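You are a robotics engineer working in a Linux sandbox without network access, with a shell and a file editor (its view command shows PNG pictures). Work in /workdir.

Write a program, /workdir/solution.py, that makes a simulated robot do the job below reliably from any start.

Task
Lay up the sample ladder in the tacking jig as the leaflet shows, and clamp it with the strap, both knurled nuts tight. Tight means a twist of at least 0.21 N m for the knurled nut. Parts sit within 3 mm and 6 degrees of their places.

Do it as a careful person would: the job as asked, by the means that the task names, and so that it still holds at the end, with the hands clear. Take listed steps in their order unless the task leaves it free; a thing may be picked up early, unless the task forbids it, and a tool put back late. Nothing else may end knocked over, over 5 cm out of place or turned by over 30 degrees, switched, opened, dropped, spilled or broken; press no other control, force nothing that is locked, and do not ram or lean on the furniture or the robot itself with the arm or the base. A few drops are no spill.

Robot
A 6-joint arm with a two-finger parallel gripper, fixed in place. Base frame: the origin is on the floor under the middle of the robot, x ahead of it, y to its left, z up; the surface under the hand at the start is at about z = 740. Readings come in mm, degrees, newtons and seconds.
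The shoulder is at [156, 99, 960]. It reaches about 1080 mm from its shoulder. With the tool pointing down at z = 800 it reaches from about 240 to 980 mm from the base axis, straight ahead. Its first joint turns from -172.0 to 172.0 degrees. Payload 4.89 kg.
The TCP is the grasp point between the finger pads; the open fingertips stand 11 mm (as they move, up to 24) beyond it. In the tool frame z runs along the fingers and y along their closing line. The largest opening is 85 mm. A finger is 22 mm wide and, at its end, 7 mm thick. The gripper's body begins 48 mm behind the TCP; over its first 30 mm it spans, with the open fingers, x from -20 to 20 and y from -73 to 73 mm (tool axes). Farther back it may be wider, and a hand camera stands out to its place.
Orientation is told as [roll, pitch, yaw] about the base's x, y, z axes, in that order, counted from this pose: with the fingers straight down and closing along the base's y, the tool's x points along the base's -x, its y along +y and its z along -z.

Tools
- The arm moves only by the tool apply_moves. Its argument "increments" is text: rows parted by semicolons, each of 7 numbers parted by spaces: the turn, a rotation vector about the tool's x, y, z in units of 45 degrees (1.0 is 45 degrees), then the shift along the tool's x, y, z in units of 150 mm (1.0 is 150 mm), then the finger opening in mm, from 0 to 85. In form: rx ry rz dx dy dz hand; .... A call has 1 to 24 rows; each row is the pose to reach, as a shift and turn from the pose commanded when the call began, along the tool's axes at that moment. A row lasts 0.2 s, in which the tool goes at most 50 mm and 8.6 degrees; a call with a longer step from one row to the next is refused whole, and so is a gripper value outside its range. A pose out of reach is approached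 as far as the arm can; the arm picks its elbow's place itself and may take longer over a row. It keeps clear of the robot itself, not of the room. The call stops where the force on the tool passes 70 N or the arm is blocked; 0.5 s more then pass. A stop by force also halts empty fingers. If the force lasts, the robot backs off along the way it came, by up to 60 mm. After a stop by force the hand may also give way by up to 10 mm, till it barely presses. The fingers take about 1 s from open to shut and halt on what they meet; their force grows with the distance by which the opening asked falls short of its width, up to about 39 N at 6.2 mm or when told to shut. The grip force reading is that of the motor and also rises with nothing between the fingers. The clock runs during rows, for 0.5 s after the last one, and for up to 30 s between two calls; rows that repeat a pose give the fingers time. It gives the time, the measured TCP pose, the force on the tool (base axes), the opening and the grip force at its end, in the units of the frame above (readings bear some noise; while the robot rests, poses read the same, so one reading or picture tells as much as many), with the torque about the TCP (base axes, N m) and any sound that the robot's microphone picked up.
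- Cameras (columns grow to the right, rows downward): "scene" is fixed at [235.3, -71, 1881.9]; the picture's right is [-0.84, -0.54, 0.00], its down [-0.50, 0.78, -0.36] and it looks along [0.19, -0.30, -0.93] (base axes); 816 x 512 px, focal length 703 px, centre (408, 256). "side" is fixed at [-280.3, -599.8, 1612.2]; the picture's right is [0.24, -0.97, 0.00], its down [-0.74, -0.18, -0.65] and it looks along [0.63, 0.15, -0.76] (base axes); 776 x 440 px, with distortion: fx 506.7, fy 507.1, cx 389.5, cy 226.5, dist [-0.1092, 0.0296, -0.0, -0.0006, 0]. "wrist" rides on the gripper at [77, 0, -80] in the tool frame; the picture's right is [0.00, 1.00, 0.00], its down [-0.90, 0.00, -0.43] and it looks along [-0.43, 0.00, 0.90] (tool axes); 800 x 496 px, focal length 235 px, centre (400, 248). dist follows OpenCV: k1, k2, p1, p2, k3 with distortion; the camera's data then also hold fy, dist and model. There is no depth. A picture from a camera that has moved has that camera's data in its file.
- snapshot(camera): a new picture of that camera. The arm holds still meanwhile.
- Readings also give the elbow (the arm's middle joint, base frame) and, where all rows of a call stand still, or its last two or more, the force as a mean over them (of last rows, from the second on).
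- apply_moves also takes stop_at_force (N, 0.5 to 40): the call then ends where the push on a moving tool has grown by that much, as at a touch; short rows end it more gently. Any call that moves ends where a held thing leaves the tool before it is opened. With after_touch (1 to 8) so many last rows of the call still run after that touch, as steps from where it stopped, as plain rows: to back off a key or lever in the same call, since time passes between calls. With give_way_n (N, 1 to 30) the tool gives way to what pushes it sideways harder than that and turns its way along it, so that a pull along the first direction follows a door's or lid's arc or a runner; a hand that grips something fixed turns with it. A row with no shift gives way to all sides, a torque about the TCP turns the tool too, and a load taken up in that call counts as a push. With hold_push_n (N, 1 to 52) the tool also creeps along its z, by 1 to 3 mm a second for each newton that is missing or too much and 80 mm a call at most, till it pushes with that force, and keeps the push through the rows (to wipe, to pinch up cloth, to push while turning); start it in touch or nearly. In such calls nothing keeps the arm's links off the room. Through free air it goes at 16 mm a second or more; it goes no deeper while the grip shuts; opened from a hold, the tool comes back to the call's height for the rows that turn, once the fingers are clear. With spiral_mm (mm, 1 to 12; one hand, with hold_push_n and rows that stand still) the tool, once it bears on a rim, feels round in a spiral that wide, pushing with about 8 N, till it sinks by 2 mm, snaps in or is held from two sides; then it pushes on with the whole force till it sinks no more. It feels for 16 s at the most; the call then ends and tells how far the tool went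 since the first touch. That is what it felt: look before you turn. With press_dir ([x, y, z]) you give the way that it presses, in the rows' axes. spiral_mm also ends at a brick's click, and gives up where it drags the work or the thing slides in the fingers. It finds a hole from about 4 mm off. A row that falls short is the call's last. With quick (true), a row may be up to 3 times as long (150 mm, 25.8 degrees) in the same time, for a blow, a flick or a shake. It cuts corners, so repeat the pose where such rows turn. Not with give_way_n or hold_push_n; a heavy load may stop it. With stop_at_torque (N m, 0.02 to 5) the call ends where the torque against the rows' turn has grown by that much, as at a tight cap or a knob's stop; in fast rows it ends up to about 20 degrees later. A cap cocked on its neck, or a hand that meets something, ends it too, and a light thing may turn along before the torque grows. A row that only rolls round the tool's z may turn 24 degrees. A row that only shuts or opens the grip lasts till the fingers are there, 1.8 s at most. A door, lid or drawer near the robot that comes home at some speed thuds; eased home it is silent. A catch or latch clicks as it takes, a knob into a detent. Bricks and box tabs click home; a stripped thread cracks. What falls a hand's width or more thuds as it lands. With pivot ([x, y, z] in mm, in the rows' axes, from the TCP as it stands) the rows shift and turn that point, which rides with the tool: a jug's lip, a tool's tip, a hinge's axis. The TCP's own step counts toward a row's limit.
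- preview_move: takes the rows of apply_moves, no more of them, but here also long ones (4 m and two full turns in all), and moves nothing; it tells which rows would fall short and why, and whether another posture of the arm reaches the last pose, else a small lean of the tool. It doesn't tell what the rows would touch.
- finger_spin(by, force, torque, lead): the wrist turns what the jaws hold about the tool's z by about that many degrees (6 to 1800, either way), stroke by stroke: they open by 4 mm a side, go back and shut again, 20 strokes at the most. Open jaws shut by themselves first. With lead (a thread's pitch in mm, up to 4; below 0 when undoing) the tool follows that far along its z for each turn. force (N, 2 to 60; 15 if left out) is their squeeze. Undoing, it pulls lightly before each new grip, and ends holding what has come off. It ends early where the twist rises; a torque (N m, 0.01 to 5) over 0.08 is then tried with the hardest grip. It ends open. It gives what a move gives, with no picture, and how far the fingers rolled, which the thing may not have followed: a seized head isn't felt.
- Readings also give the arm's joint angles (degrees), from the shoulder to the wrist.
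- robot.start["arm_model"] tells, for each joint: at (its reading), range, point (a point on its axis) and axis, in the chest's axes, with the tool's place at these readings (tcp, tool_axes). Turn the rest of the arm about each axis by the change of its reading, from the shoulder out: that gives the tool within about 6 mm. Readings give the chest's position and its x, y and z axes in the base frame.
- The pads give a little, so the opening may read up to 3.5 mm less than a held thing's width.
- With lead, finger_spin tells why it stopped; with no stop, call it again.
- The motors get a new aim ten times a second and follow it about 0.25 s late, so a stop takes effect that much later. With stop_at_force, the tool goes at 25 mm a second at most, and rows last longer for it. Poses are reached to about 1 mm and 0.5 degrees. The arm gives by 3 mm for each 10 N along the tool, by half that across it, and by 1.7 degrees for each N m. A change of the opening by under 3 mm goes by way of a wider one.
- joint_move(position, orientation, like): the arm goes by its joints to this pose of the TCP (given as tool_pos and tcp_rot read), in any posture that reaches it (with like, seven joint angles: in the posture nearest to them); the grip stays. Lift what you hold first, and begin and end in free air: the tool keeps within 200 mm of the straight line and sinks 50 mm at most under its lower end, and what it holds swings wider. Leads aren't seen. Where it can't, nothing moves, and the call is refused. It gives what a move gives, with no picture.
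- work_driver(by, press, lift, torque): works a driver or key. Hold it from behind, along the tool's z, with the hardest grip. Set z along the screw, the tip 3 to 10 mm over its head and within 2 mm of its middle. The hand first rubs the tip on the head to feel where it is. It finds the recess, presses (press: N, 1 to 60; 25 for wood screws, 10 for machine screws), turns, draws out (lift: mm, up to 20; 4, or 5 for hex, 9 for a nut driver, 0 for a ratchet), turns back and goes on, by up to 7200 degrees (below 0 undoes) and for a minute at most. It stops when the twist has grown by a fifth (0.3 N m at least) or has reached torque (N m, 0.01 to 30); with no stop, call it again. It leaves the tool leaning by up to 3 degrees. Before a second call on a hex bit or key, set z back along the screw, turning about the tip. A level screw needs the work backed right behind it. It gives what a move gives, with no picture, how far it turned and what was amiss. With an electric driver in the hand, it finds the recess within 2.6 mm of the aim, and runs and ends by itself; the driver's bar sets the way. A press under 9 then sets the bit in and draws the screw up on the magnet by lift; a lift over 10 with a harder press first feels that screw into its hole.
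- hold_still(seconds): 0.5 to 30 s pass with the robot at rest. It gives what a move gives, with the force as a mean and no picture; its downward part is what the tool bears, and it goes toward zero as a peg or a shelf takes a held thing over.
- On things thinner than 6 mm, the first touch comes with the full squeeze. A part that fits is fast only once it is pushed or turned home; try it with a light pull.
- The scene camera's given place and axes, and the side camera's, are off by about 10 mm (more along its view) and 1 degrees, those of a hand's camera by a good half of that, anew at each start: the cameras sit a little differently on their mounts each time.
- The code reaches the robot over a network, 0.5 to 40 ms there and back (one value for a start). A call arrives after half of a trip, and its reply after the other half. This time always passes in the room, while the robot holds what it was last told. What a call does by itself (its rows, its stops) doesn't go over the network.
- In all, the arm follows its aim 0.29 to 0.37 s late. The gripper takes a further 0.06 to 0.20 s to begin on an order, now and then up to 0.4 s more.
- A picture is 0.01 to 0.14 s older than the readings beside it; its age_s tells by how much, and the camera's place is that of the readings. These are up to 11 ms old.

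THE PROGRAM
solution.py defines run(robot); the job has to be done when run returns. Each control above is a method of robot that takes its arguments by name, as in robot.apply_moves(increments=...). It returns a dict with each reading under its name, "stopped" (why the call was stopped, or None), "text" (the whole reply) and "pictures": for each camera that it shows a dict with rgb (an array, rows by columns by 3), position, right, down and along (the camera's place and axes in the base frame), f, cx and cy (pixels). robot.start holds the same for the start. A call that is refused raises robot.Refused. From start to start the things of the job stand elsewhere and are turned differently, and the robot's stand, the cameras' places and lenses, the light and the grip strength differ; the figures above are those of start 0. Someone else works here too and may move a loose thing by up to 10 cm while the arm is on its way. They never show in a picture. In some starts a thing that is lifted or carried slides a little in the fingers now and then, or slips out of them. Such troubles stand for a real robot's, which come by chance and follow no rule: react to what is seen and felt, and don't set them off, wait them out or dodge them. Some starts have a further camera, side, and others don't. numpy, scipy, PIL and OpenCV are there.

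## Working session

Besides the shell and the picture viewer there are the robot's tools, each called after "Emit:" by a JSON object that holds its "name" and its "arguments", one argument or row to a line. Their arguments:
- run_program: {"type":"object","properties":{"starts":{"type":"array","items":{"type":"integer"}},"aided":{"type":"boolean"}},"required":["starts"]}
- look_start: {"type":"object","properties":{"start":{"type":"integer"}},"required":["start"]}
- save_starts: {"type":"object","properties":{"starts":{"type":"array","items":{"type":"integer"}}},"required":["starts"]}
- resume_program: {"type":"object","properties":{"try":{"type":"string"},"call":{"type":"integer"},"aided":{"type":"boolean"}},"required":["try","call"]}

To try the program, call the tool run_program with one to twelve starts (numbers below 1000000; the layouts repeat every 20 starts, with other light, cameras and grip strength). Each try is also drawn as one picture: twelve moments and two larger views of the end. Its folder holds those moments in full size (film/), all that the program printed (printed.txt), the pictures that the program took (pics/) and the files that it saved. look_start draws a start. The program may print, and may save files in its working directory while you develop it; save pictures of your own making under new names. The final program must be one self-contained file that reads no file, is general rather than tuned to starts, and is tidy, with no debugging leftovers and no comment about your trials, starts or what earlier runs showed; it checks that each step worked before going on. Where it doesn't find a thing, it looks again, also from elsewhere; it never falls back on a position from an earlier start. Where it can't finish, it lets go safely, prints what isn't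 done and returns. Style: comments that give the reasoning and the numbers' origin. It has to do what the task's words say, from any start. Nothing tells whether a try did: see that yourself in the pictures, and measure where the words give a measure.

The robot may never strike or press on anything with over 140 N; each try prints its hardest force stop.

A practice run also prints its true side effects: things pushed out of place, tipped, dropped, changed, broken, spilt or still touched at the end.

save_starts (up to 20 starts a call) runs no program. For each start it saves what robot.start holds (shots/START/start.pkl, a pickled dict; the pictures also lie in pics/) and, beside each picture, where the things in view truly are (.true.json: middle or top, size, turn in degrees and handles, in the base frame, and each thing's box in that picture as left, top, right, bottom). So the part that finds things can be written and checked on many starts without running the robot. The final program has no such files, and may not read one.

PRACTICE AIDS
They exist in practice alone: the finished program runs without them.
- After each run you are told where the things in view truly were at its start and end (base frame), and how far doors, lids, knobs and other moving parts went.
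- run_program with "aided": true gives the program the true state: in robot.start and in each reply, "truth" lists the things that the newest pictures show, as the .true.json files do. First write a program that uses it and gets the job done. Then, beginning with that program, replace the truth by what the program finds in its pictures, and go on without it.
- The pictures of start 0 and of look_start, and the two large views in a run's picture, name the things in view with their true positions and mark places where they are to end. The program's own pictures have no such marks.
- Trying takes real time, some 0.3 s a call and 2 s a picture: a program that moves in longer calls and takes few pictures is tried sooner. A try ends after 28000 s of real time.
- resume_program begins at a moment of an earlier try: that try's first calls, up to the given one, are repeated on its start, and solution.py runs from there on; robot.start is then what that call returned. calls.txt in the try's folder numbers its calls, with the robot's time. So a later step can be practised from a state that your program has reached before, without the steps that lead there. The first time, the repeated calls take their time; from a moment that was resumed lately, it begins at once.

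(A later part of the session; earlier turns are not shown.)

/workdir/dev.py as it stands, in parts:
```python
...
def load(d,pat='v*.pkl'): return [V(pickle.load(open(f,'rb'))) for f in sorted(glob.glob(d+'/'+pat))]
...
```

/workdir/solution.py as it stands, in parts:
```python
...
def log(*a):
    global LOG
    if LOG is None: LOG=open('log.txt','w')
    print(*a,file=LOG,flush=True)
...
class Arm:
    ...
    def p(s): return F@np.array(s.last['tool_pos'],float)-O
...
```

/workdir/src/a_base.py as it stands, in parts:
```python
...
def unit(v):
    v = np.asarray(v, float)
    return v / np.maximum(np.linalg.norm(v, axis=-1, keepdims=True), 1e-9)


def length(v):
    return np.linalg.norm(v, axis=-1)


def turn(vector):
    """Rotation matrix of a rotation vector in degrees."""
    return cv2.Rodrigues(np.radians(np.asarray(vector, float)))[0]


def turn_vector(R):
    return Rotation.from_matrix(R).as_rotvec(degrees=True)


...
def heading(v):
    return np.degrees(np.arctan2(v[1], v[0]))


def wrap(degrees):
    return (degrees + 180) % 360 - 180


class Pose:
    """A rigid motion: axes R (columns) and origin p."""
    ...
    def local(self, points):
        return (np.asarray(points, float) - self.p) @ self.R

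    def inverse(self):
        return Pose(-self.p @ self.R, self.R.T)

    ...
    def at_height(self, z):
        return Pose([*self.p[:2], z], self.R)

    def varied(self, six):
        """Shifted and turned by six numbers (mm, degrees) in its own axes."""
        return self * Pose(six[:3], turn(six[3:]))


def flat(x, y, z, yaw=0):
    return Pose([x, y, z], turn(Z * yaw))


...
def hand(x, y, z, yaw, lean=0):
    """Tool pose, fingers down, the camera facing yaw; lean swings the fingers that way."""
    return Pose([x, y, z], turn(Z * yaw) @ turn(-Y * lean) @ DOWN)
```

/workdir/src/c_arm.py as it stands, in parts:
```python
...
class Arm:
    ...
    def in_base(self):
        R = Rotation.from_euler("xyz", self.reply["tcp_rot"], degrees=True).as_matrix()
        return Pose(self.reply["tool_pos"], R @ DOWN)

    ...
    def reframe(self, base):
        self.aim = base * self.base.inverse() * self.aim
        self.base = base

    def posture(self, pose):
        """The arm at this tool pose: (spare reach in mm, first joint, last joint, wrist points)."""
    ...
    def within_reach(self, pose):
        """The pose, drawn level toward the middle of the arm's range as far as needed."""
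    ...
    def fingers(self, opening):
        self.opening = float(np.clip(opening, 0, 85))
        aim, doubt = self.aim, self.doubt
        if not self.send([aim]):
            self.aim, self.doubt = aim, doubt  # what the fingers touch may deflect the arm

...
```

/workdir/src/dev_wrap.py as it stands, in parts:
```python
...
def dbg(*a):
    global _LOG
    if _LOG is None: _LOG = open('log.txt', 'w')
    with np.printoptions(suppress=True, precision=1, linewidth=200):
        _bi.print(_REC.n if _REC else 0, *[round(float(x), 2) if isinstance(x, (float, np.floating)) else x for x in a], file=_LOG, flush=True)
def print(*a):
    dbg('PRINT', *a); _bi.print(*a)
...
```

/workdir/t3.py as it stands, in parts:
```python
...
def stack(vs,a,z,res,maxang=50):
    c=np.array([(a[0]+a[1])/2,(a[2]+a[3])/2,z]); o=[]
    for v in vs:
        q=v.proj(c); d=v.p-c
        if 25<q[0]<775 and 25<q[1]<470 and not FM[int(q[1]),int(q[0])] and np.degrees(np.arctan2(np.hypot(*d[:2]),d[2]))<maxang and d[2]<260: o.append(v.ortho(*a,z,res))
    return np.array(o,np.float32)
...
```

View /workdir/pics/a.png

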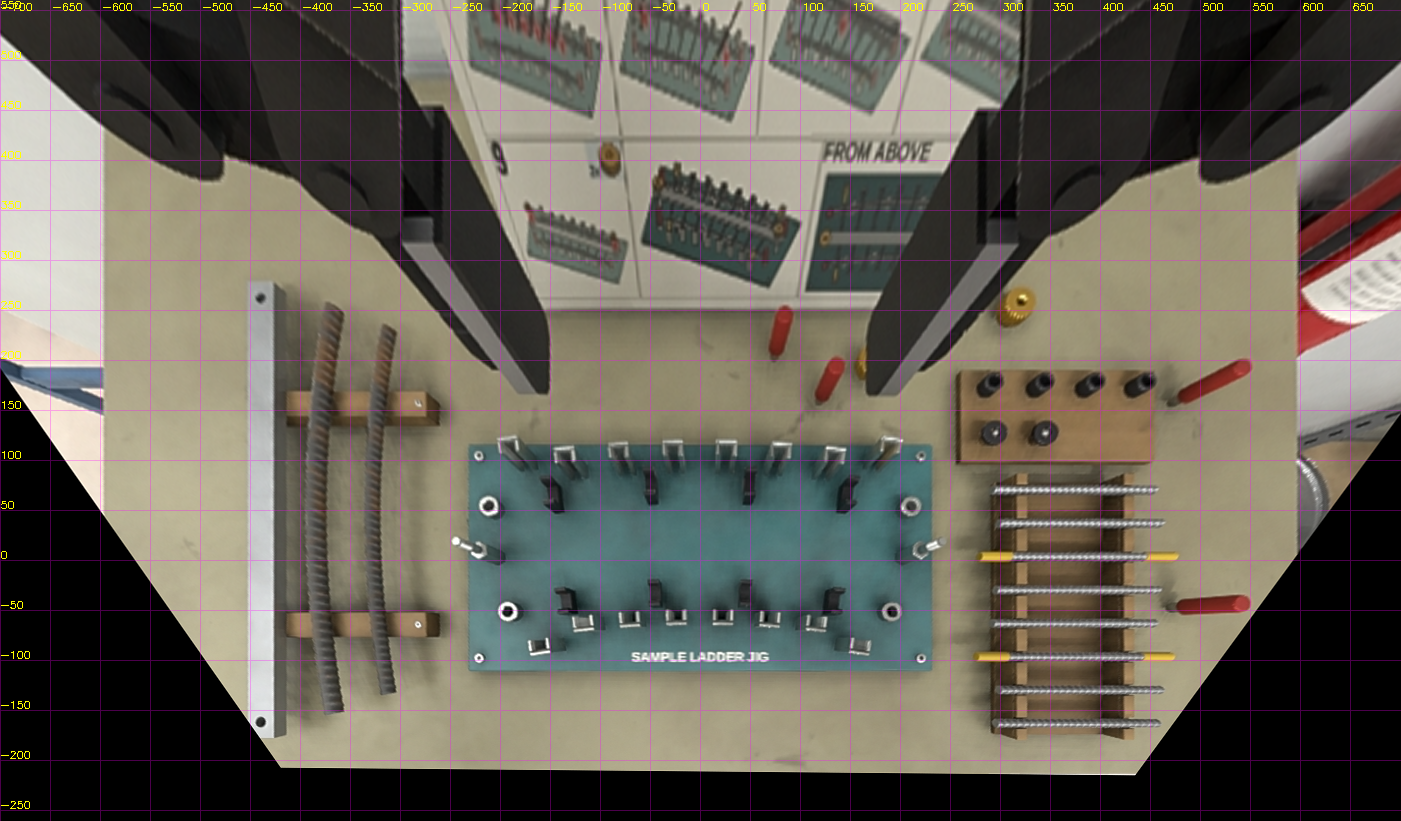

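View /workdir/pics/b.png

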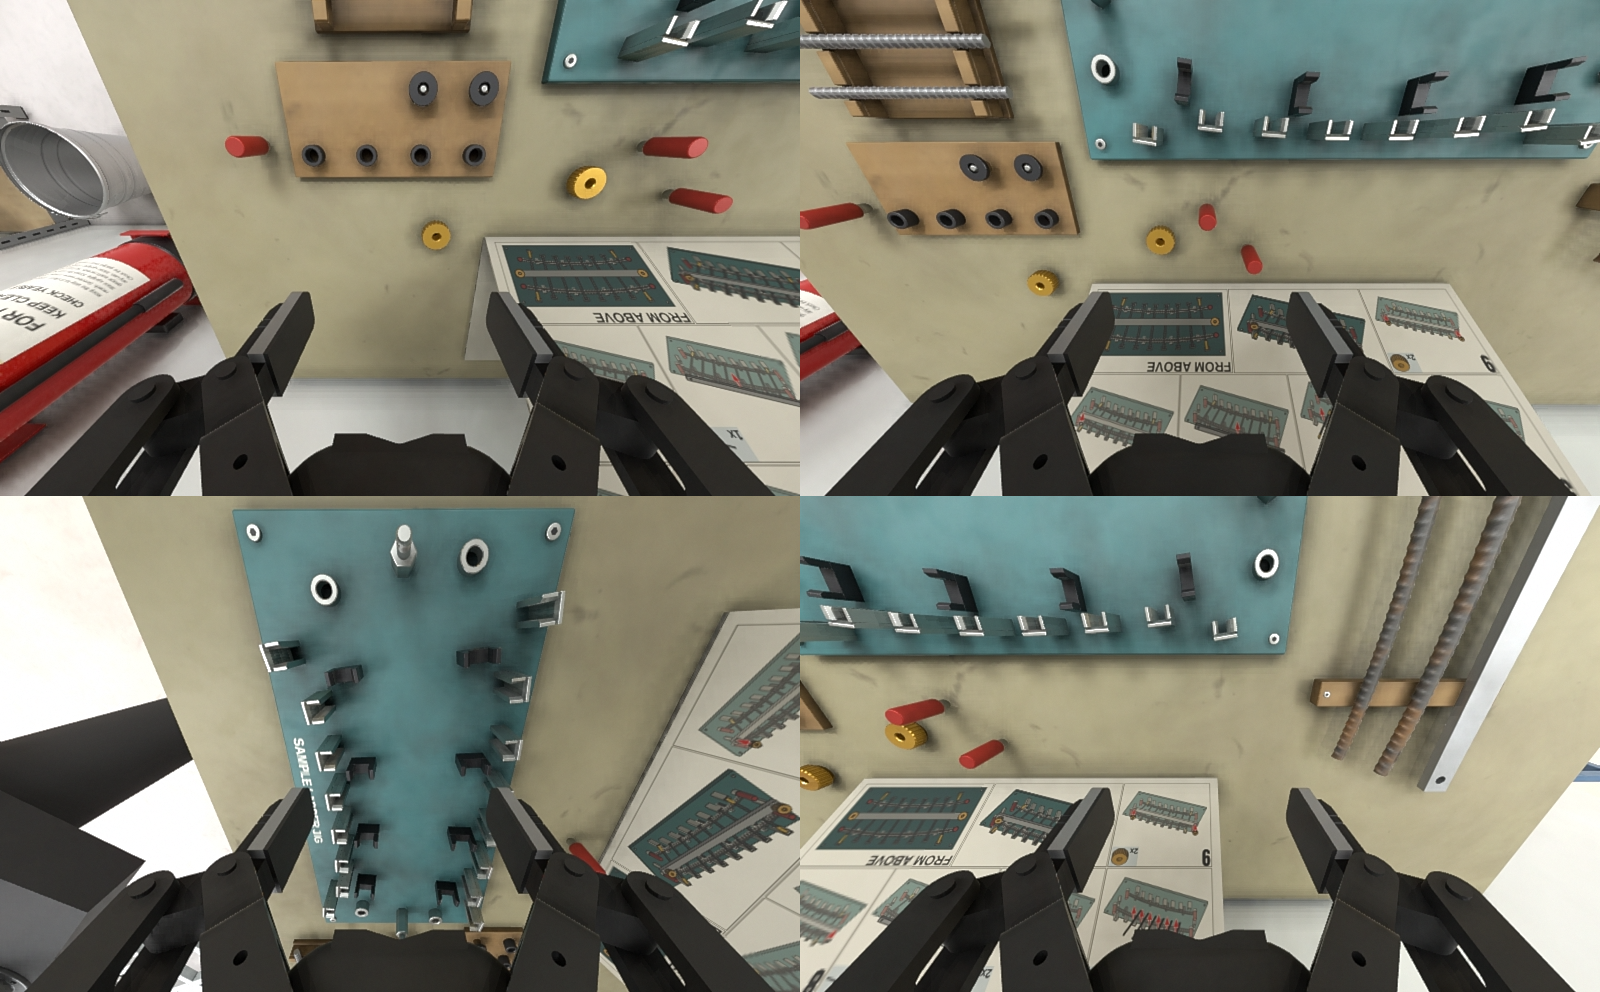

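```bash
cd /workdir; cat > src/d_view.py <<'E'

# ------------------------------------------------------------------ pictures

# The hand camera's nominal mount in the tool frame, from the robot's data sheet.
MOUNT = Pose([77, 0, -80], turn(-Y * 25.5) @ turn(Z * 90))


def sample(image, pixels, outside=0.0):
    """The image's values at these pixel places, interpolated."""
    at = np.asarray(pixels, np.float32).reshape(-1, 2)
    padded = np.resize(at, (len(at) // 1024 + 1, 1024, 2))
    values = cv2.remap(image, padded, None, cv2.INTER_LINEAR, borderValue=(outside,) * 3)
    return values.reshape(-1, *image.shape[2:])[:len(at)].reshape(pixels.shape[:-1] + image.shape[2:])


def lattice(x_range, y_range, z, pitch):
    """Points of a level grid; rows run along y and columns along x."""
    x, y = np.meshgrid(*(np.arange(a, b + pitch / 2, pitch) for a, b in (x_range, y_range)))
    return np.stack([x, y, np.full_like(x, z, float)], -1)


def peak_offset(before, at, after):
    """Where the parabola through three samples peaks, from the middle one."""
    return np.clip(0.5 * (before - after) / np.minimum(before - 2 * at + after, -1e-9), -1, 1)


class View:
    """A picture and the place of its camera in the work frame."""

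    def __init__(self, picture, arm=None):
        self.rgb = np.asarray(picture["rgb"], np.uint8)
        self.size = self.rgb.shape[:2]
        self.focal = picture["f"]
        self.centre = np.array([picture["cx"], picture["cy"]]) - 0.5
        R = Rotation.from_matrix(np.transpose([picture[k] for k in ("right", "down", "along")]))
        self.camera = Pose(picture["position"], R.as_matrix())
        if arm:
            # The picture's axes have more digits than the tool's angles.
            self.tool_in_base = Pose(arm.in_base.p, self.camera.R @ MOUNT.R.T)
            self.opening = arm.width

    def place(self, base, mount):
        self.tool = base * self.tool_in_base
        self.camera = self.tool * mount
        return self

    def project(self, points):
        seen = self.camera.local(points)
        return seen[..., :2] / np.maximum(seen[..., 2:], 1) * self.focal + self.centre

    def rays(self, pixels):
        slope = (np.asarray(pixels, float) - self.centre) / self.focal
        return unit(slope @ self.camera.R[:, :2].T + self.camera.R[:, 2])

    def on_level(self, pixels, z):
        ray = self.rays(pixels)
        return self.camera.p + ray * (z - self.camera.p[2]) / np.minimum(ray[..., 2:], -1e-3)

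    def outline(self, points):
        """Outline of the points' convex hull, cut off 10 mm before the lens; in 1/8 pixels."""
        depth = self.camera.local(points)[:, 2] - 10
        ahead = depth > 0
        if not ahead.any():
            return None
        if not ahead.all():
            share = (depth[ahead, None] / (depth[ahead, None] - depth[~ahead]))[..., None]
            cuts = points[ahead, None] * (1 - share) + points[~ahead] * share
            points = np.vstack([points[ahead], cuts.reshape(-1, 3)])
        return cv2.convexHull(np.round(self.project(points) * 8).astype(np.int32))

    def paint(self, image, hulls, value, grow=0):
        for points in hulls:
            outline = self.outline(points)
            if outline is not None:
                cv2.fillConvexPoly(image, outline, value, shift=3)
                if grow:
                    cv2.polylines(image, [outline], True, value, 2 * grow, shift=3)
        return image

    def covered_by(self, hulls, grow=0):
        return self.paint(np.zeros(self.size, np.uint8), hulls, 1, grow) > 0

    def behind_hand(self, grow):
        return self.covered_by([self.tool(piece) for piece in hand_pieces(self.opening)], grow)


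# ------------------------------------------------------------ finding the jig

def teal_patch(view, z):
    """Middle, sides and yaw of the largest teal patch, as if it lay at height z."""
    red, green, blue = cv2.split(np.log(cv2.GaussianBlur(view.rgb, (0, 0), 1.2) + np.float32(4)))
    teal = (green - red > 0.16) & (blue - red > 0.1) & (blue - green < 0.16) & (green > 3)
    teal = cv2.morphologyEx(teal.astype(np.uint8), cv2.MORPH_CLOSE, np.ones((5, 5)))
    outlines = cv2.findContours(teal, cv2.RETR_EXTERNAL, cv2.CHAIN_APPROX_NONE)[0]
    outlines = [view.on_level(o[:, 0], z)[:, :2].astype(np.float32) for o in outlines if len(o) > 80]
    outlines = [o for o in outlines if length(o.mean(0)) < 1200 and np.ptp(o, axis=0).max() < 700]
    if not outlines:
        return None
    middle, sides, yaw = cv2.minAreaRect(max(outlines, key=cv2.contourArea))
    return np.array(middle), sorted(sides), yaw + 90 * (sides[0] < sides[1])


def find_ring(view, centre, radii, search):
    """Pixel of a bright level ring's middle within search mm of centre, or None."""
    pitch, half = 0.25 if search < 6 else 0.5, radii[1] + 2
    radius = length(lattice((-half, half), (-half, half), 0, pitch))
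    pattern = cv2.GaussianBlur(np.float32((radius > radii[0]) & (radius < radii[1])), (0, 0), 0.5 / pitch)
    window = (-half - search, half + search)
    # Steel stands out from the teal plate best in the red channel.
    patch = sample(np.float32(view.rgb[..., 0]), view.project(centre + lattice(window, window, 0, pitch)))
    match = cv2.matchTemplate(patch, pattern, cv2.TM_CCOEFF_NORMED)
    row, col = np.unravel_index(match.argmax(), match.shape)
    if match[row, col] < 0.62 or min(row, col) < 1 or max(row, col) > len(match) - 2:
        return None
    at = [col + peak_offset(*match[row, col - 1:col + 2]), row + peak_offset(*match[row - 1:row + 2, col])]
    return view.project(centre + [*(np.array(at) * pitch - search), 0])


def sight_rings(views, search):
    sightings = []
    for view in views:
        hidden = np.float32(view.behind_hand(22))
        for centre, radii in RINGS:
            if sample(hidden, view.project(centre + circle(radii[1] + 2, 0, 4)), 1).max() == 0:
                pixel = find_ring(view, centre, radii, search)
                if pixel is not None:
                    sightings.append((view, centre, pixel))
    return sightings


def calibrate(views, base, mount, searches):
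    """Fits the jig's place and the camera's mount to the rings seen.

    Returns both, and the number of sightings that agree within 0.7 pixels.
    """
    good = 0
    for search in searches:
        sightings = sight_rings([view.place(base, mount) for view in views], search)
        if len(sightings) < 3:
            return base, mount, 0

        def misfit(x):
            frames = flat(*x[:4]) * base, mount.varied(x[4:])
            errors = [view.place(*frames).project(centre) - pixel for view, centre, pixel in sightings]
            off = MOUNT.inverse() * frames[1]  # said to be some 6 mm and 0.6 degrees
            return np.r_[np.ravel(errors), off.p / 30, turn_vector(off.R) / 3, x[2] / 100]

        fit = least_squares(misfit, np.zeros(10), loss="soft_l1", f_scale=0.3, x_scale="jac")
        fit = least_squares(misfit, fit.x, loss="cauchy", f_scale=0.4, x_scale="jac")
        base, mount = flat(*fit.x[:4]) * base, mount.varied(fit.x[4:])
        good = int((length(fit.fun[:-7].reshape(-1, 2)) < 0.7).sum())
    for view in views:
        view.place(base, mount)
    return base, mount, good

E
cat > src/b_model.py <<'E'

def circle(radius, z, count=16):
    around = np.arange(count) * 2 * np.pi / count
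    return np.column_stack([radius * np.cos(around), radius * np.sin(around), np.full(count, z)])


def corners(xs, ys, zs):
    return np.array(list(itertools.product(xs, ys, zs)), float)

def on_arc(radius, degrees, z):
    return flat(0, -986, z, -degrees) * Pose([0, radius, 0])

BUSHES = [on_arc(r, side * a, 23).p for r, a in ((1050, 10.82), (950, 10.88)) for side in (-1, 1)]
RINGS = [(p, (5, 9)) for p in BUSHES] + [(p, (2, 5)) for p in corners((-212, 212), (-97, 97), [14.5])]

def fingertip(opening):
    """How far the fingertips stand beyond the TCP: they swing on 57.5 mm links (11 to 24 mm)."""
    return np.sqrt(57.5 ** 2 - (opening / 2 - 5.6) ** 2) - 33.2

def hand_pieces(opening):
    """Convex pieces of the fingers and the palm, in the tool frame."""
    h, t = opening / 2, fingertip(opening)
    knuckle = np.interp(opening, [0, 40, 85], [55.5, 61.5, 62]), np.interp(opening, [0, 40, 85], [-64, -75, -88])
    sections = [(11, [(h, t), (h + 7, t), (h + 8, t - 19), (h, t - 37.5), (h + 8, t - 37.5)]),
                (7.5, [(h + 7, t - 17), (h + 13, t - 24), (h + 14, t - 40), (h + 7, t - 40)]),
                (13.5, [(h + 8, t - 37), (h + 29, t - 45), (h + 32, t - 52), (h + 8, t - 52)]),
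                (19.5, [(h + 2, t - 40), (h + 12, t - 39), (h + 14, t - 46), (20, -78), (7, -78)]),
                (11, [(h + 19, t - 50), (h + 32, t - 50), (knuckle[0] + 7, knuckle[1] + 4), (knuckle[0] - 7, knuckle[1] - 7)])]
    pieces = [np.array([(x, side * y, z) for x in (-half, half) for y, z in section])
              for half, section in sections for side in (-1, 1)]
    return pieces + [corners((-32, 32), (-40, 40), (-64, -90))]
E
cat > e4.py <<'E'

class Job:
    def __init__(self, robot):
        self.robot, self.arm, self.mount = robot, Arm(robot), MOUNT

    def picture(self):
        picture = self.robot.snapshot(camera="wrist")["pictures"]["wrist"]
        return View(picture, self.arm).place(self.arm.base, self.mount)

    def find_jig(self):
        arm = self.arm
        guess = teal_patch(View(self.robot.start["pictures"]["scene"]), 752)
        spots = [guess[0]] if guess else []
        spots += [(turn(Z * a) @ [600, 0, 0])[:2] for a in heading(arm.pose.p) + np.array([0, 40, -40, 80, -80])]
        arm.go(arm.aim.at_height(1060))
        for _ in range(10):
            spot = spots.pop(0)
            arm.go(arm.within_reach(hand(*spot, 1060, heading(spot))))
            view = self.picture()
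            patch = teal_patch(view, 752)
            dbg(spot, patch)
            if patch and abs(patch[1][0] - 214) < 35 and abs(patch[1][1] - 444) < 45:
                break
            if patch and length(patch[0] - spot) > 30:
                spots.insert(0, patch[0])
        middle, _, yaw = patch
        yaw += 180 * (abs(wrap(yaw + 90 - heading(middle))) > 90)
        arm.reframe(flat(*middle, 740, yaw).inverse())
        views = []
        for pose in [(0, 50, 170, 90), (60, 0, 150, 170), (0, 60, 150, 90, -25), (-60, 0, 150, 10), (0, -20, 150, 90, 20), (-40, 0, 150, 10, 20)]:
            arm.go(hand(*pose)); arm.go(arm.aim)
            views.append(self.picture())
            base, self.mount, good = calibrate(views, arm.base, self.mount, (14, 4) if len(views) < 3 else (4, 2))
            arm.reframe(base)
            dbg(good, base.inverse().p, heading(base.R[0]), self.mount.p, turn_vector(MOUNT.R.T @ self.mount.R)*10)

def run(robot):
    j = Job(robot); j.find_jig(); arm = j.arm
    for x, y in [(0,-40),(-225,-40),(-450,-40),(-450,170),(-225,170),(0,170),(225,170),(430,330),(450,170),(450,-40),(225,-40)]:
        P = arm.within_reach(hand(x, y, 160, 90))
        arm.go(P); j.picture(); dbg(P.p, arm.aim.p, arm.pose.p, arm.posture(arm.pose)[:3], arm.reply['joint angles'])
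    arm.go(hand(100,-200,200,90,-25))
    for g in (85,45,24,8):
        arm.fingers(g); j.picture()
E
cat src/{a_base,b_model,c_arm,d_view}.py e4.py src/dev_wrap.py > solution.py
```

```text
(no output)
```

Emit:
{"name": "run_program", "arguments": {
  "starts": [23,26],
  "aided": true
}}

```text
start 23: the program ran to its end; ended at 59 s after 52 calls; force stops 0; side effects: none; picture: runs/005_start23/film.png
truly, at the start (base frame, mm): thick curved bar middle [759.0, -153.0, 765.0], turned -45.0 degrees; thin curved bar middle [498.0, -370.0, 758.0], turned 45.0 degrees; long end bar middle [172.0, -549.0, 764.0], turned -135.0 degrees; short cross bar middle [126.0, -508.0, 764.0], turned -135.0 degrees; short cross bar middle [146.0, -532.0, 764.0], turned -135.0 degrees; short cross bar middle [194.0, -571.0, 764.0], turned -135.0 degrees; short cross bar middle [214.0, -595.0, 764.0], turned -135.0 degrees; short cross bar middle [256.0, -641.0, 764.0], turned -135.0 degrees; short cross bar middle [282.0, -659.0, 764.0], turned -135.0 degrees; long end bar middle [236.0, -617.0, 764.0], turned -135.0 degrees; stop pin middle [188.0, -775.0, 763.0], turned 3.0 degrees; stop pin middle [289.0, -518.0, 753.0], turned -78.0 degrees; stop pin middle [234.0, -815.0, 763.0], turned -129.0 degrees; stop pin middle [514.0, -599.0, 763.0], turned -138.0 degrees; hold-down strap middle [798.0, -114.0, 763.0], turned -45.0 degrees; clamp washer middle [370.0, -650.0, 759.0], turned -135.0 degrees
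truly, at the end (base frame, mm): thick curved bar middle [759.0, -153.0, 765.0], turned -45.0 degrees; thin curved bar middle [498.0, -370.0, 758.0], turned 45.0 degrees; long end bar middle [172.0, -549.0, 764.0], turned -135.0 degrees; short cross bar middle [126.0, -508.0, 764.0], turned -135.0 degrees; short cross bar middle [146.0, -532.0, 764.0], turned -135.0 degrees; short cross bar middle [194.0, -571.0, 764.0], turned -135.0 degrees; short cross bar middle [214.0, -595.0, 764.0], turned -135.0 degrees; short cross bar middle [256.0, -641.0, 764.0], turned -135.0 degrees; short cross bar middle [282.0, -659.0, 764.0], turned -135.0 degrees; long end bar middle [236.0, -617.0, 764.0], turned -135.0 degrees; stop pin middle [188.0, -775.0, 763.0], turned 3.0 degrees; stop pin middle [289.0, -518.0, 753.0], turned -78.0 degrees; stop pin middle [234.0, -815.0, 763.0], turned -129.0 degrees; stop pin middle [514.0, -599.0, 763.0], turned -138.0 degrees; hold-down strap middle [798.0, -114.0, 763.0], turned -45.0 degrees; clamp washer middle [370.0, -650.0, 759.0], turned -135.0 degrees

start 26: the program ran to its end; ended at 58 s after 52 calls; force stops 0; side effects: none; picture: runs/005_start26/film.png
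truly, at the start (base frame, mm): thick curved bar middle [758.0, -83.0, 765.0], turned -45.0 degrees; thin curved bar middle [656.0, -121.0, 746.0], turned 132.0 degrees; long end bar middle [172.0, -479.0, 764.0], turned -135.0 degrees; short cross bar middle [126.0, -437.0, 764.0], turned -135.0 degrees; short cross bar middle [153.0, -455.0, 764.0], turned -135.0 degrees; short cross bar middle [194.0, -501.0, 764.0], turned -135.0 degrees; short cross bar middle [214.0, -525.0, 764.0], turned -135.0 degrees; short cross bar middle [255.0, -571.0, 764.0], turned -135.0 degrees; short cross bar middle [282.0, -588.0, 764.0], turned -135.0 degrees; long end bar middle [236.0, -546.0, 764.0], turned -135.0 degrees; stop pin middle [589.0, -438.0, 763.0], turned 116.0 degrees; stop pin middle [256.0, -321.0, 763.0], turned -57.0 degrees; stop pin middle [416.0, -601.0, 771.0], turned 86.0 degrees; stop pin middle [455.0, -712.0, 748.0], turned -61.0 degrees; hold-down strap middle [798.0, -43.0, 763.0], turned -45.0 degrees; clamp washer middle [370.0, -579.0, 759.0], turned -135.0 degrees
truly, at the end (base frame, mm): thick curved bar middle [758.0, -83.0, 765.0], turned -45.0 degrees; thin curved bar middle [656.0, -121.0, 746.0], turned 132.0 degrees; long end bar middle [172.0, -479.0, 764.0], turned -135.0 degrees; short cross bar middle [126.0, -437.0, 764.0], turned -135.0 degrees; short cross bar middle [153.0, -455.0, 764.0], turned -135.0 degrees; short cross bar middle [194.0, -501.0, 764.0], turned -135.0 degrees; short cross bar middle [214.0, -525.0, 764.0], turned -135.0 degrees; short cross bar middle [255.0, -571.0, 764.0], turned -135.0 degrees; short cross bar middle [282.0, -588.0, 764.0], turned -135.0 degrees; long end bar middle [236.0, -546.0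, 764.0], turned -135.0 degrees; stop pin middle [589.0, -438.0, 763.0], turned 116.0 degrees; stop pin middle [256.0, -321.0, 763.0], turned -57.0 degrees; stop pin middle [416.0, -601.0, 771.0], turned 86.0 degrees; stop pin middle [455.0, -712.0, 748.0], turned -61.0 degrees; hold-down strap middle [798.0, -43.0, 763.0], turned -45.0 degrees; clamp washer middle [370.0, -579.0, 759.0], turned -135.0 degrees
```

```bash
cd /workdir; sed 's/np.float64//g' runs/005_start23/log.txt | cut -c1-220; head -7 runs/005_start26/log.txt; ls runs/005_start23/pics | grep png | tr '\n' ' '
```

```text
3 [ 402.8 -434.4] (array([ 482.9, -376.6]), [208.3158721923828, 434.6871643066406], 44.54521942138672)
6 8 [ 487.5 -369.4  732.6] -135.78 [ 77.    0.  -80.1] [3.8 4.5 1.9]
9 13 [ 485.5 -371.   732.6] -135.81 [ 76.9  -2.4 -80. ] [4.5 4.2 2.2]
12 20 [ 484.2 -371.   740.7] -135.01 [ 77.7  -3.4 -88.1] [ 4.5  7.4 -5.3]
15 24 [ 484.4 -370.9  740.6] -135.04 [ 77.5  -3.5 -88.1] [ 4.7  7.6 -5. ]
18 32 [ 484.4 -370.9  740.4] -135.1 [ 77.5  -3.3 -87.8] [ 4.6  7.3 -4.4]
21 33 [ 484.4 -370.9  740.4] -135.1 [ 77.5  -3.3 -87.8] [ 4.6  7.3 -4.4]
23 [  0. -40. 160.] [ -0.  -40.  159.8] [ -0.1 -40.2 159. ] ((64.91990903737373), (-55.705401930762456), (-10.50539612866295)) [-55.7, 12.5, 0.0, 114.1, 126.4, 89.9, -10.5]
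25 [-225.  -40.  160.] [-224.5  -39.8  159.7] [-222.7  -39.6  159.2] ((64.87944609451348), (-31.82140612788987), (13.478603354015013)) [-31.8, 19.8, 0.0, 104.1, 123.7, 89.9, 13.5]
27 [-450.  -40.  160.] [-450.3  -40.6  158.8] [-451.6  -41.1  158. ] ((64.96984254553868), (-12.612581095827485), (32.68736799994898)) [-12.6, 35.7, 0.0, 79.1, 114.6, 90.0, 32.7]
29 [-450.  170.  160.] [-450.2  170.1  161.5] [-450.9  170.5  162.8] ((23.698127855983103), (-20.096859409169532), (25.20310696779832)) [-20.1, 63.2, 0.0, 27.8, 90.9, 89.9, 25.2]
31 [-225.  170.  160.] [-225.   170.6  160.4] [-225.   171.7  160.9] ((64.98250122091879), (-35.22204737882488), (10.077937586221182)) [-35.2, 44.2, 0.0, 63.9, 108.0, 89.9, 10.0]
33 [  0. 170. 160.] [ -0.1 169.7 159.8] [ -0.6 169.5 159.7] ((64.81435734152105), (-52.613689045859445), (-7.313716445448391)) [-52.6, 37.8, 0.0, 75.3, 113.0, 89.8, -7.3]
35 [225. 170. 160.] [225.  170.3 158.8] [225.2 170.6 158.1] ((64.85893722644951), (-69.62196114334147), (-24.322000186500222)) [-69.6, 41.0, 0.0, 69.9, 110.7, 89.9, -24.3]
37 [393.9 247.6 160. ] [394.3 246.7 159.7] [395.4 246.3 159.6] ((21.219309283632242), (-77.63670931406926), (-32.3365095713429)) [-77.6, 64.1, 0.0, 26.3, 90.2, 90.0, -32.4]
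39 [450. 170. 160.] [450.1 169.7 159.9] [450.6 169.4 159.9] ((64.92160830340114), (-83.67936432187852), (-38.37940679511286)) [-83.7, 53.9, 0.0, 46.1, 99.9, 90.0, -38.4]
41 [450. -40. 160.] [449.9 -40.1 160.7] [449.8 -40.1 161.4] ((64.92376780488965), (-94.96934013449301), (-49.66929707953219)) [-95.0, 29.1, 0.0, 89.5, 118.7, 89.9, -49.7]
43 [225. -40. 160.] [225.3 -41.  160.6] [225.2 -42.4 161.3] ((65.0), (-78.86429325603164), (-34.06429325603163)) [-78.9, 15.7, 0.0, 109.4, 125.1, 90.0, -34.1]
52 real 29.32 cpu 1.2
3 [ 497.1 -301.7] (array([ 486. , -294.8]), [219.95751953125, 454.4381408691406], 44.66316223144531)
6 8 [ 486.2 -298.   743.3] -135.49 [ 77.   0. -80.] [-1.6 -0.9 -0.4]
9 13 [ 484.9 -300.1  743.3] -135.53 [ 76.   -2.2 -80. ] [-0.8 -1.3 -0.3]
12 21 [ 484.3 -300.2  741. ] -135.05 [ 76.5  -3.1 -77.7] [-0.9  0.9 -4.4]
15 25 [ 484.1 -300.2  741.1] -135.03 [ 76.5  -3.  -77.8] [-0.7  0.8 -4.7]
18 33 [ 484.1 -300.1  740.6] -134.98 [ 76.4  -3.1 -77.3] [-0.7  1.  -5.1]
21 33 [ 484.1 -300.1  740.6] -134.98 [ 76.4  -3.1 -77.3] [-0.7  1.  -5.1]
000_scene.png 000_side.png 000_wrist.png 003_wrist.png 007_wrist.png 010_wrist.png 014_wrist.png 018_wrist.png 021_wrist.png 025_wrist.png 027_wrist.png 030_wrist.png 032_wrist.png 034_wrist.png 037_wrist.png 039_wrist.png 041_wrist.png 044_wrist.png 046_wrist.png 048_wrist.png 051_wrist.png 054_wrist.png 056_wrist.png 059_wrist.png 061_wrist.png 
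```

```bash
cd /workdir; cat > t7.py <<'E'
import numpy as np,pickle,glob
exec(''.join(open(f'src/{n}.py').read() for n in('a_base','b_model','c_arm','d_view')))
np.set_printoptions(suppress=True,precision=2,linewidth=200)
for s,J in((0,(484.4,-371.2)),(6,(484.4,-300.5)),(4,(519.7,-406.6))):
  cs=[pickle.load(open(f,'rb')) for f in sorted(glob.glob(f'runs/003_start{s}/v*.pkl'))]
  off=np.mean([np.array(c['position'])-View(c).camera.R@MOUNT.R.T@MOUNT.p-c['tool_pos'] for c in cs],0)
  for wr,wp in((0,0),(.5,0),(1,0),(0,1),(.5,.5)):
    vs=[]
    for c in cs:
        v=View(c); v.opening=85
        Rc=v.camera.R@MOUNT.R.T; Rt=Rotation.from_euler('xyz',c['tcp_rot'],degrees=True).as_matrix()@DOWN
        v.tool_in_base=Pose(np.array(c['tool_pos'])*(1-wp)+wp*(v.camera.p-Rc@MOUNT.p-off),turn(wr*turn_vector(Rt@Rc.T))@Rc); vs.append(v)
    b,m,g=calibrate(vs,flat(*J,740,-135).inverse(),MOUNT,(14,3))
    S=sight_rings(vs,2); r=np.array([v.project(c)-p for v,c,p in S])
    print(s,wr,wp,g,b.inverse().p,heading(b.R[0]).round(2),m.p,np.mean(abs(r)).round(3))
E
python3 t7.py
```

```text
0 0 0 67 [ 484.47 -370.87  740.33] -134.98 [ 73.7    0.13 -80.34] 0.152
0 0.5 0 65 [ 484.43 -370.91  740.27] -134.98 [ 73.76   0.14 -80.23] 0.157
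0 1 0 64 [ 484.4  -370.94  740.27] -134.98 [ 73.84   0.15 -80.17] 0.178
0 0 1 64 [ 484.43 -370.88  739.99] -134.98 [ 73.79   0.31 -79.98] 0.161
0 0.5 0.5 66 [ 484.42 -370.92  740.12] -134.98 [ 73.8    0.23 -80.08] 0.138
6 0 0 71 [ 484.48 -300.21  740.31] -134.97 [ 78.2    4.05 -75.07] 0.144
6 0.5 0 71 [ 484.42 -300.24  740.33] -134.97 [ 78.2    4.03 -75.08] 0.152
6 1 0 71 [ 484.37 -300.27  740.37] -134.97 [ 78.18   4.02 -75.12] 0.178
6 0 1 71 [ 484.48 -300.17  740.21] -134.99 [ 78.26   3.95 -75.  ] 0.144
6 0.5 0.5 72 [ 484.43 -300.21  740.29] -134.98 [ 78.23   4.   -75.05] 0.132
4 0 0 67 [ 519.67 -406.48  740.18] -134.99 [ 79.25  -2.65 -78.13] 0.153
4 0.5 0 70 [ 519.71 -406.37  740.18] -134.99 [ 79.26  -2.59 -78.16] 0.149
4 1 0 68 [ 519.76 -406.26  740.16] -134.99 [ 79.29  -2.55 -78.17] 0.175
4 0 1 68 [ 519.71 -406.44  740.03] -134.97 [ 79.34  -2.63 -77.93] 0.175
4 0.5 0.5 70 [ 519.73 -406.35  740.13] -134.98 [ 79.31  -2.59 -78.07] 0.146
```

```bash
cd /workdir && ls -la . src runs && cat src/a_base.py src/b_model.py
```

```text
.:
total 128
drwxr-xr-x  7 agent agent  4096 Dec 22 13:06 .
drwxr-xr-x 22 root  root   4096 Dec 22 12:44 ..
-rw-r--r--  1 agent agent  2165 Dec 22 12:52 ba.py
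-rw-r--r--  1 agent agent   530 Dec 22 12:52 cal003.pkl
-rw-r--r--  1 agent agent  2144 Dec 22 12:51 dev.py
-rw-r--r--  1 agent agent  1017 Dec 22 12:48 e1.py
-rw-r--r--  1 agent agent  1554 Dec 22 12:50 e2.py
-rw-r--r--  1 agent agent  3961 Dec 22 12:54 e3.py
-rw-r--r--  1 agent agent  2176 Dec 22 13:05 e4.py
-rw-r--r--  1 agent agent  2287 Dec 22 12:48 lib0.py
-rw-r--r--  1 agent agent  3374 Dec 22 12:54 lib1.py
-rw-r--r--  1 agent agent   695 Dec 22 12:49 mont.py
drwxr-xr-x  2 agent agent  4096 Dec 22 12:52 pics
drwxr-xr-x  9 agent agent  4096 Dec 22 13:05 runs
drwxr-xr-x 22 agent agent  4096 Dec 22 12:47 shots
-rw-r--r--  1 agent agent 22909 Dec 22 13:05 solution.py
drwxr-xr-x  2 agent agent  4096 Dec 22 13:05 src
drwxr-xr-x  3 agent agent  4096 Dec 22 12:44 start0
-rw-r--r--  1 agent agent   679 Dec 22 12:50 t1.py
-rw-r--r--  1 agent agent   210 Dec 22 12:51 t2.py
-rw-r--r--  1 agent agent  1373 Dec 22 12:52 t3.py
-rw-r--r--  1 agent agent   936 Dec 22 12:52 t4.py
-rw-r--r--  1 agent agent  1546 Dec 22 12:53 t5.py
-rw-r--r--  1 agent agent   851 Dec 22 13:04 t6.py
-rw-r--r--  1 agent agent  1019 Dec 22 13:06 t7.py
-rw-r--r--  1 agent agent   990 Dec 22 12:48 tri0.py
-rw-r--r--  1 agent agent   829 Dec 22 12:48 truthlist.py

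runs:
total 36
drwxr-xr-x 9 agent agent 4096 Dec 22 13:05 .
drwxr-xr-x 7 agent agent 4096 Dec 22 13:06 ..
drwxr-xr-x 4 agent agent 4096 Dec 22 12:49 002_start0
drwxr-xr-x 4 agent agent 4096 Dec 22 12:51 003_start0
drwxr-xr-x 4 agent agent 4096 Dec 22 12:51 003_start4
drwxr-xr-x 4 agent agent 4096 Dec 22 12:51 003_start6
drwxr-xr-x 4 agent agent 4096 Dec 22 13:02 004_start0
drwxr-xr-x 4 agent agent 4096 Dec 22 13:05 005_start23
drwxr-xr-x 4 agent agent 4096 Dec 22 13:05 005_start26

src:
total 36
drwxr-xr-x 2 agent agent 4096 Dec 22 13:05 .
drwxr-xr-x 7 agent agent 4096 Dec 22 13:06 ..
-rw-r--r-- 1 agent agent 2412 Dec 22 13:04 a_base.py
-rw-r--r-- 1 agent agent 1742 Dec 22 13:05 b_model.py
-rw-r--r-- 1 agent agent 7951 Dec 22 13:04 c_arm.py
-rw-r--r-- 1 agent agent 7207 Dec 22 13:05 d_view.py
-rw-r--r-- 1 agent agent 1421 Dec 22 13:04 dev_wrap.py
import itertools

import cv2
import numpy as np
from scipy import ndimage, sparse
from scipy.optimize import least_squares
from scipy.sparse.csgraph import dijkstra
from scipy.spatial.transform import Rotation

X, Y, Z = np.eye(3)


class Setback(Exception):
    """A step did not work out; the part in hand is looked at afresh."""


class GiveUp(Exception):
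    """The job cannot be finished."""


# ------------------------------------------------------------------ geometry

def unit(v):
    v = np.asarray(v, float)
    return v / np.maximum(np.linalg.norm(v, axis=-1, keepdims=True), 1e-9)


def length(v):
    return np.linalg.norm(v, axis=-1)


def turn(vector):
    """Rotation matrix of a rotation vector in degrees."""
    return cv2.Rodrigues(np.radians(np.asarray(vector, float)))[0]


def turn_vector(R):
    return Rotation.from_matrix(R).as_rotvec(degrees=True)


def angle(a, b):
    return np.degrees(np.arccos(np.clip(unit(a) @ unit(b), -1, 1)))


def heading(v):
    return np.degrees(np.arctan2(v[1], v[0]))


def wrap(degrees):
    return (degrees + 180) % 360 - 180


class Pose:
    """A rigid motion: axes R (columns) and origin p."""

    def __init__(self, p=(0, 0, 0), R=np.eye(3)):
        self.p, self.R = np.array(p, float), np.array(R, float)

    def __mul__(self, other):
        return Pose(self(other.p), self.R @ other.R)

    def __call__(self, points):
        return np.asarray(points, float) @ self.R.T + self.p

    def local(self, points):
        return (np.asarray(points, float) - self.p) @ self.R

    def inverse(self):
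        return Pose(-self.p @ self.R, self.R.T)

    def shifted(self, by):
        return Pose(self.p + by, self.R)

    def at_height(self, z):
        return Pose([*self.p[:2], z], self.R)

    def varied(self, six):
        """Shifted and turned by six numbers (mm, degrees) in its own axes."""
        return self * Pose(six[:3], turn(six[3:]))


def flat(x, y, z, yaw=0):
    return Pose([x, y, z], turn(Z * yaw))


def axes_from(z, y):
    """Axes with the given z, and with y as near to the given one as can be."""
    z = unit(z)
    x = unit(np.cross(y, z))
    return np.column_stack([x, np.cross(z, x), z])


DOWN = np.diag([-1.0, 1, -1])


def hand(x, y, z, yaw, lean=0):
    """Tool pose, fingers down, the camera facing yaw; lean swings the fingers that way."""
    return Pose([x, y, z], turn(Z * yaw) @ turn(-Y * lean) @ DOWN)


def circle(radius, z, count=16):
    around = np.arange(count) * 2 * np.pi / count
    return np.column_stack([radius * np.cos(around), radius * np.sin(around), np.full(count, z)])


def corners(xs, ys, zs):
    return np.array(list(itertools.product(xs, ys, zs)), float)

def on_arc(radius, degrees, z):
    return flat(0, -986, z, -degrees) * Pose([0, radius, 0])

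BUSHES = [on_arc(r, side * a, 23).p for r, a in ((1050, 10.82), (950, 10.88)) for side in (-1, 1)]
RINGS = [(p, (5, 9)) for p in BUSHES] + [(p, (2, 5)) for p in corners((-212, 212), (-97, 97), [14.5])]

def fingertip(opening):
    """How far the fingertips stand beyond the TCP: they swing on 57.5 mm links (11 to 24 mm)."""
    return np.sqrt(57.5 ** 2 - (opening / 2 - 5.6) ** 2) - 33.2

def hand_pieces(opening):
    """Convex pieces of the fingers and the palm, in the tool frame."""
    h, t = opening / 2, fingertip(opening)
    knuckle = np.interp(opening, [0, 40, 85], [55.5, 61.5, 62]), np.interp(opening, [0, 40, 85], [-64, -75, -88])
    sections = [(11, [(h, t), (h + 7, t), (h + 8, t - 19), (h, t - 37.5), (h + 8, t - 37.5)]),
                (7.5, [(h + 7, t - 17), (h + 13, t - 24), (h + 14, t - 40), (h + 7, t - 40)]),
                (13.5, [(h + 8, t - 37), (h + 29, t - 45), (h + 32, t - 52), (h + 8, t - 52)]),
                (19.5, [(h + 2, t - 40), (h + 12, t - 39), (h + 14, t - 46), (20, -78), (7, -78)]),
                (11, [(h + 19, t - 50), (h + 32, t - 50), (knuckle[0] + 7, knuckle[1] + 4), (knuckle[0] - 7, knuckle[1] - 7)])]
    pieces = [np.array([(x, side * y, z) for x in (-half, half) for y, z in section])
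              for half, section in sections for side in (-1, 1)]
    return pieces + [corners((-32, 32), (-40, 40), (-64, -90))]
```

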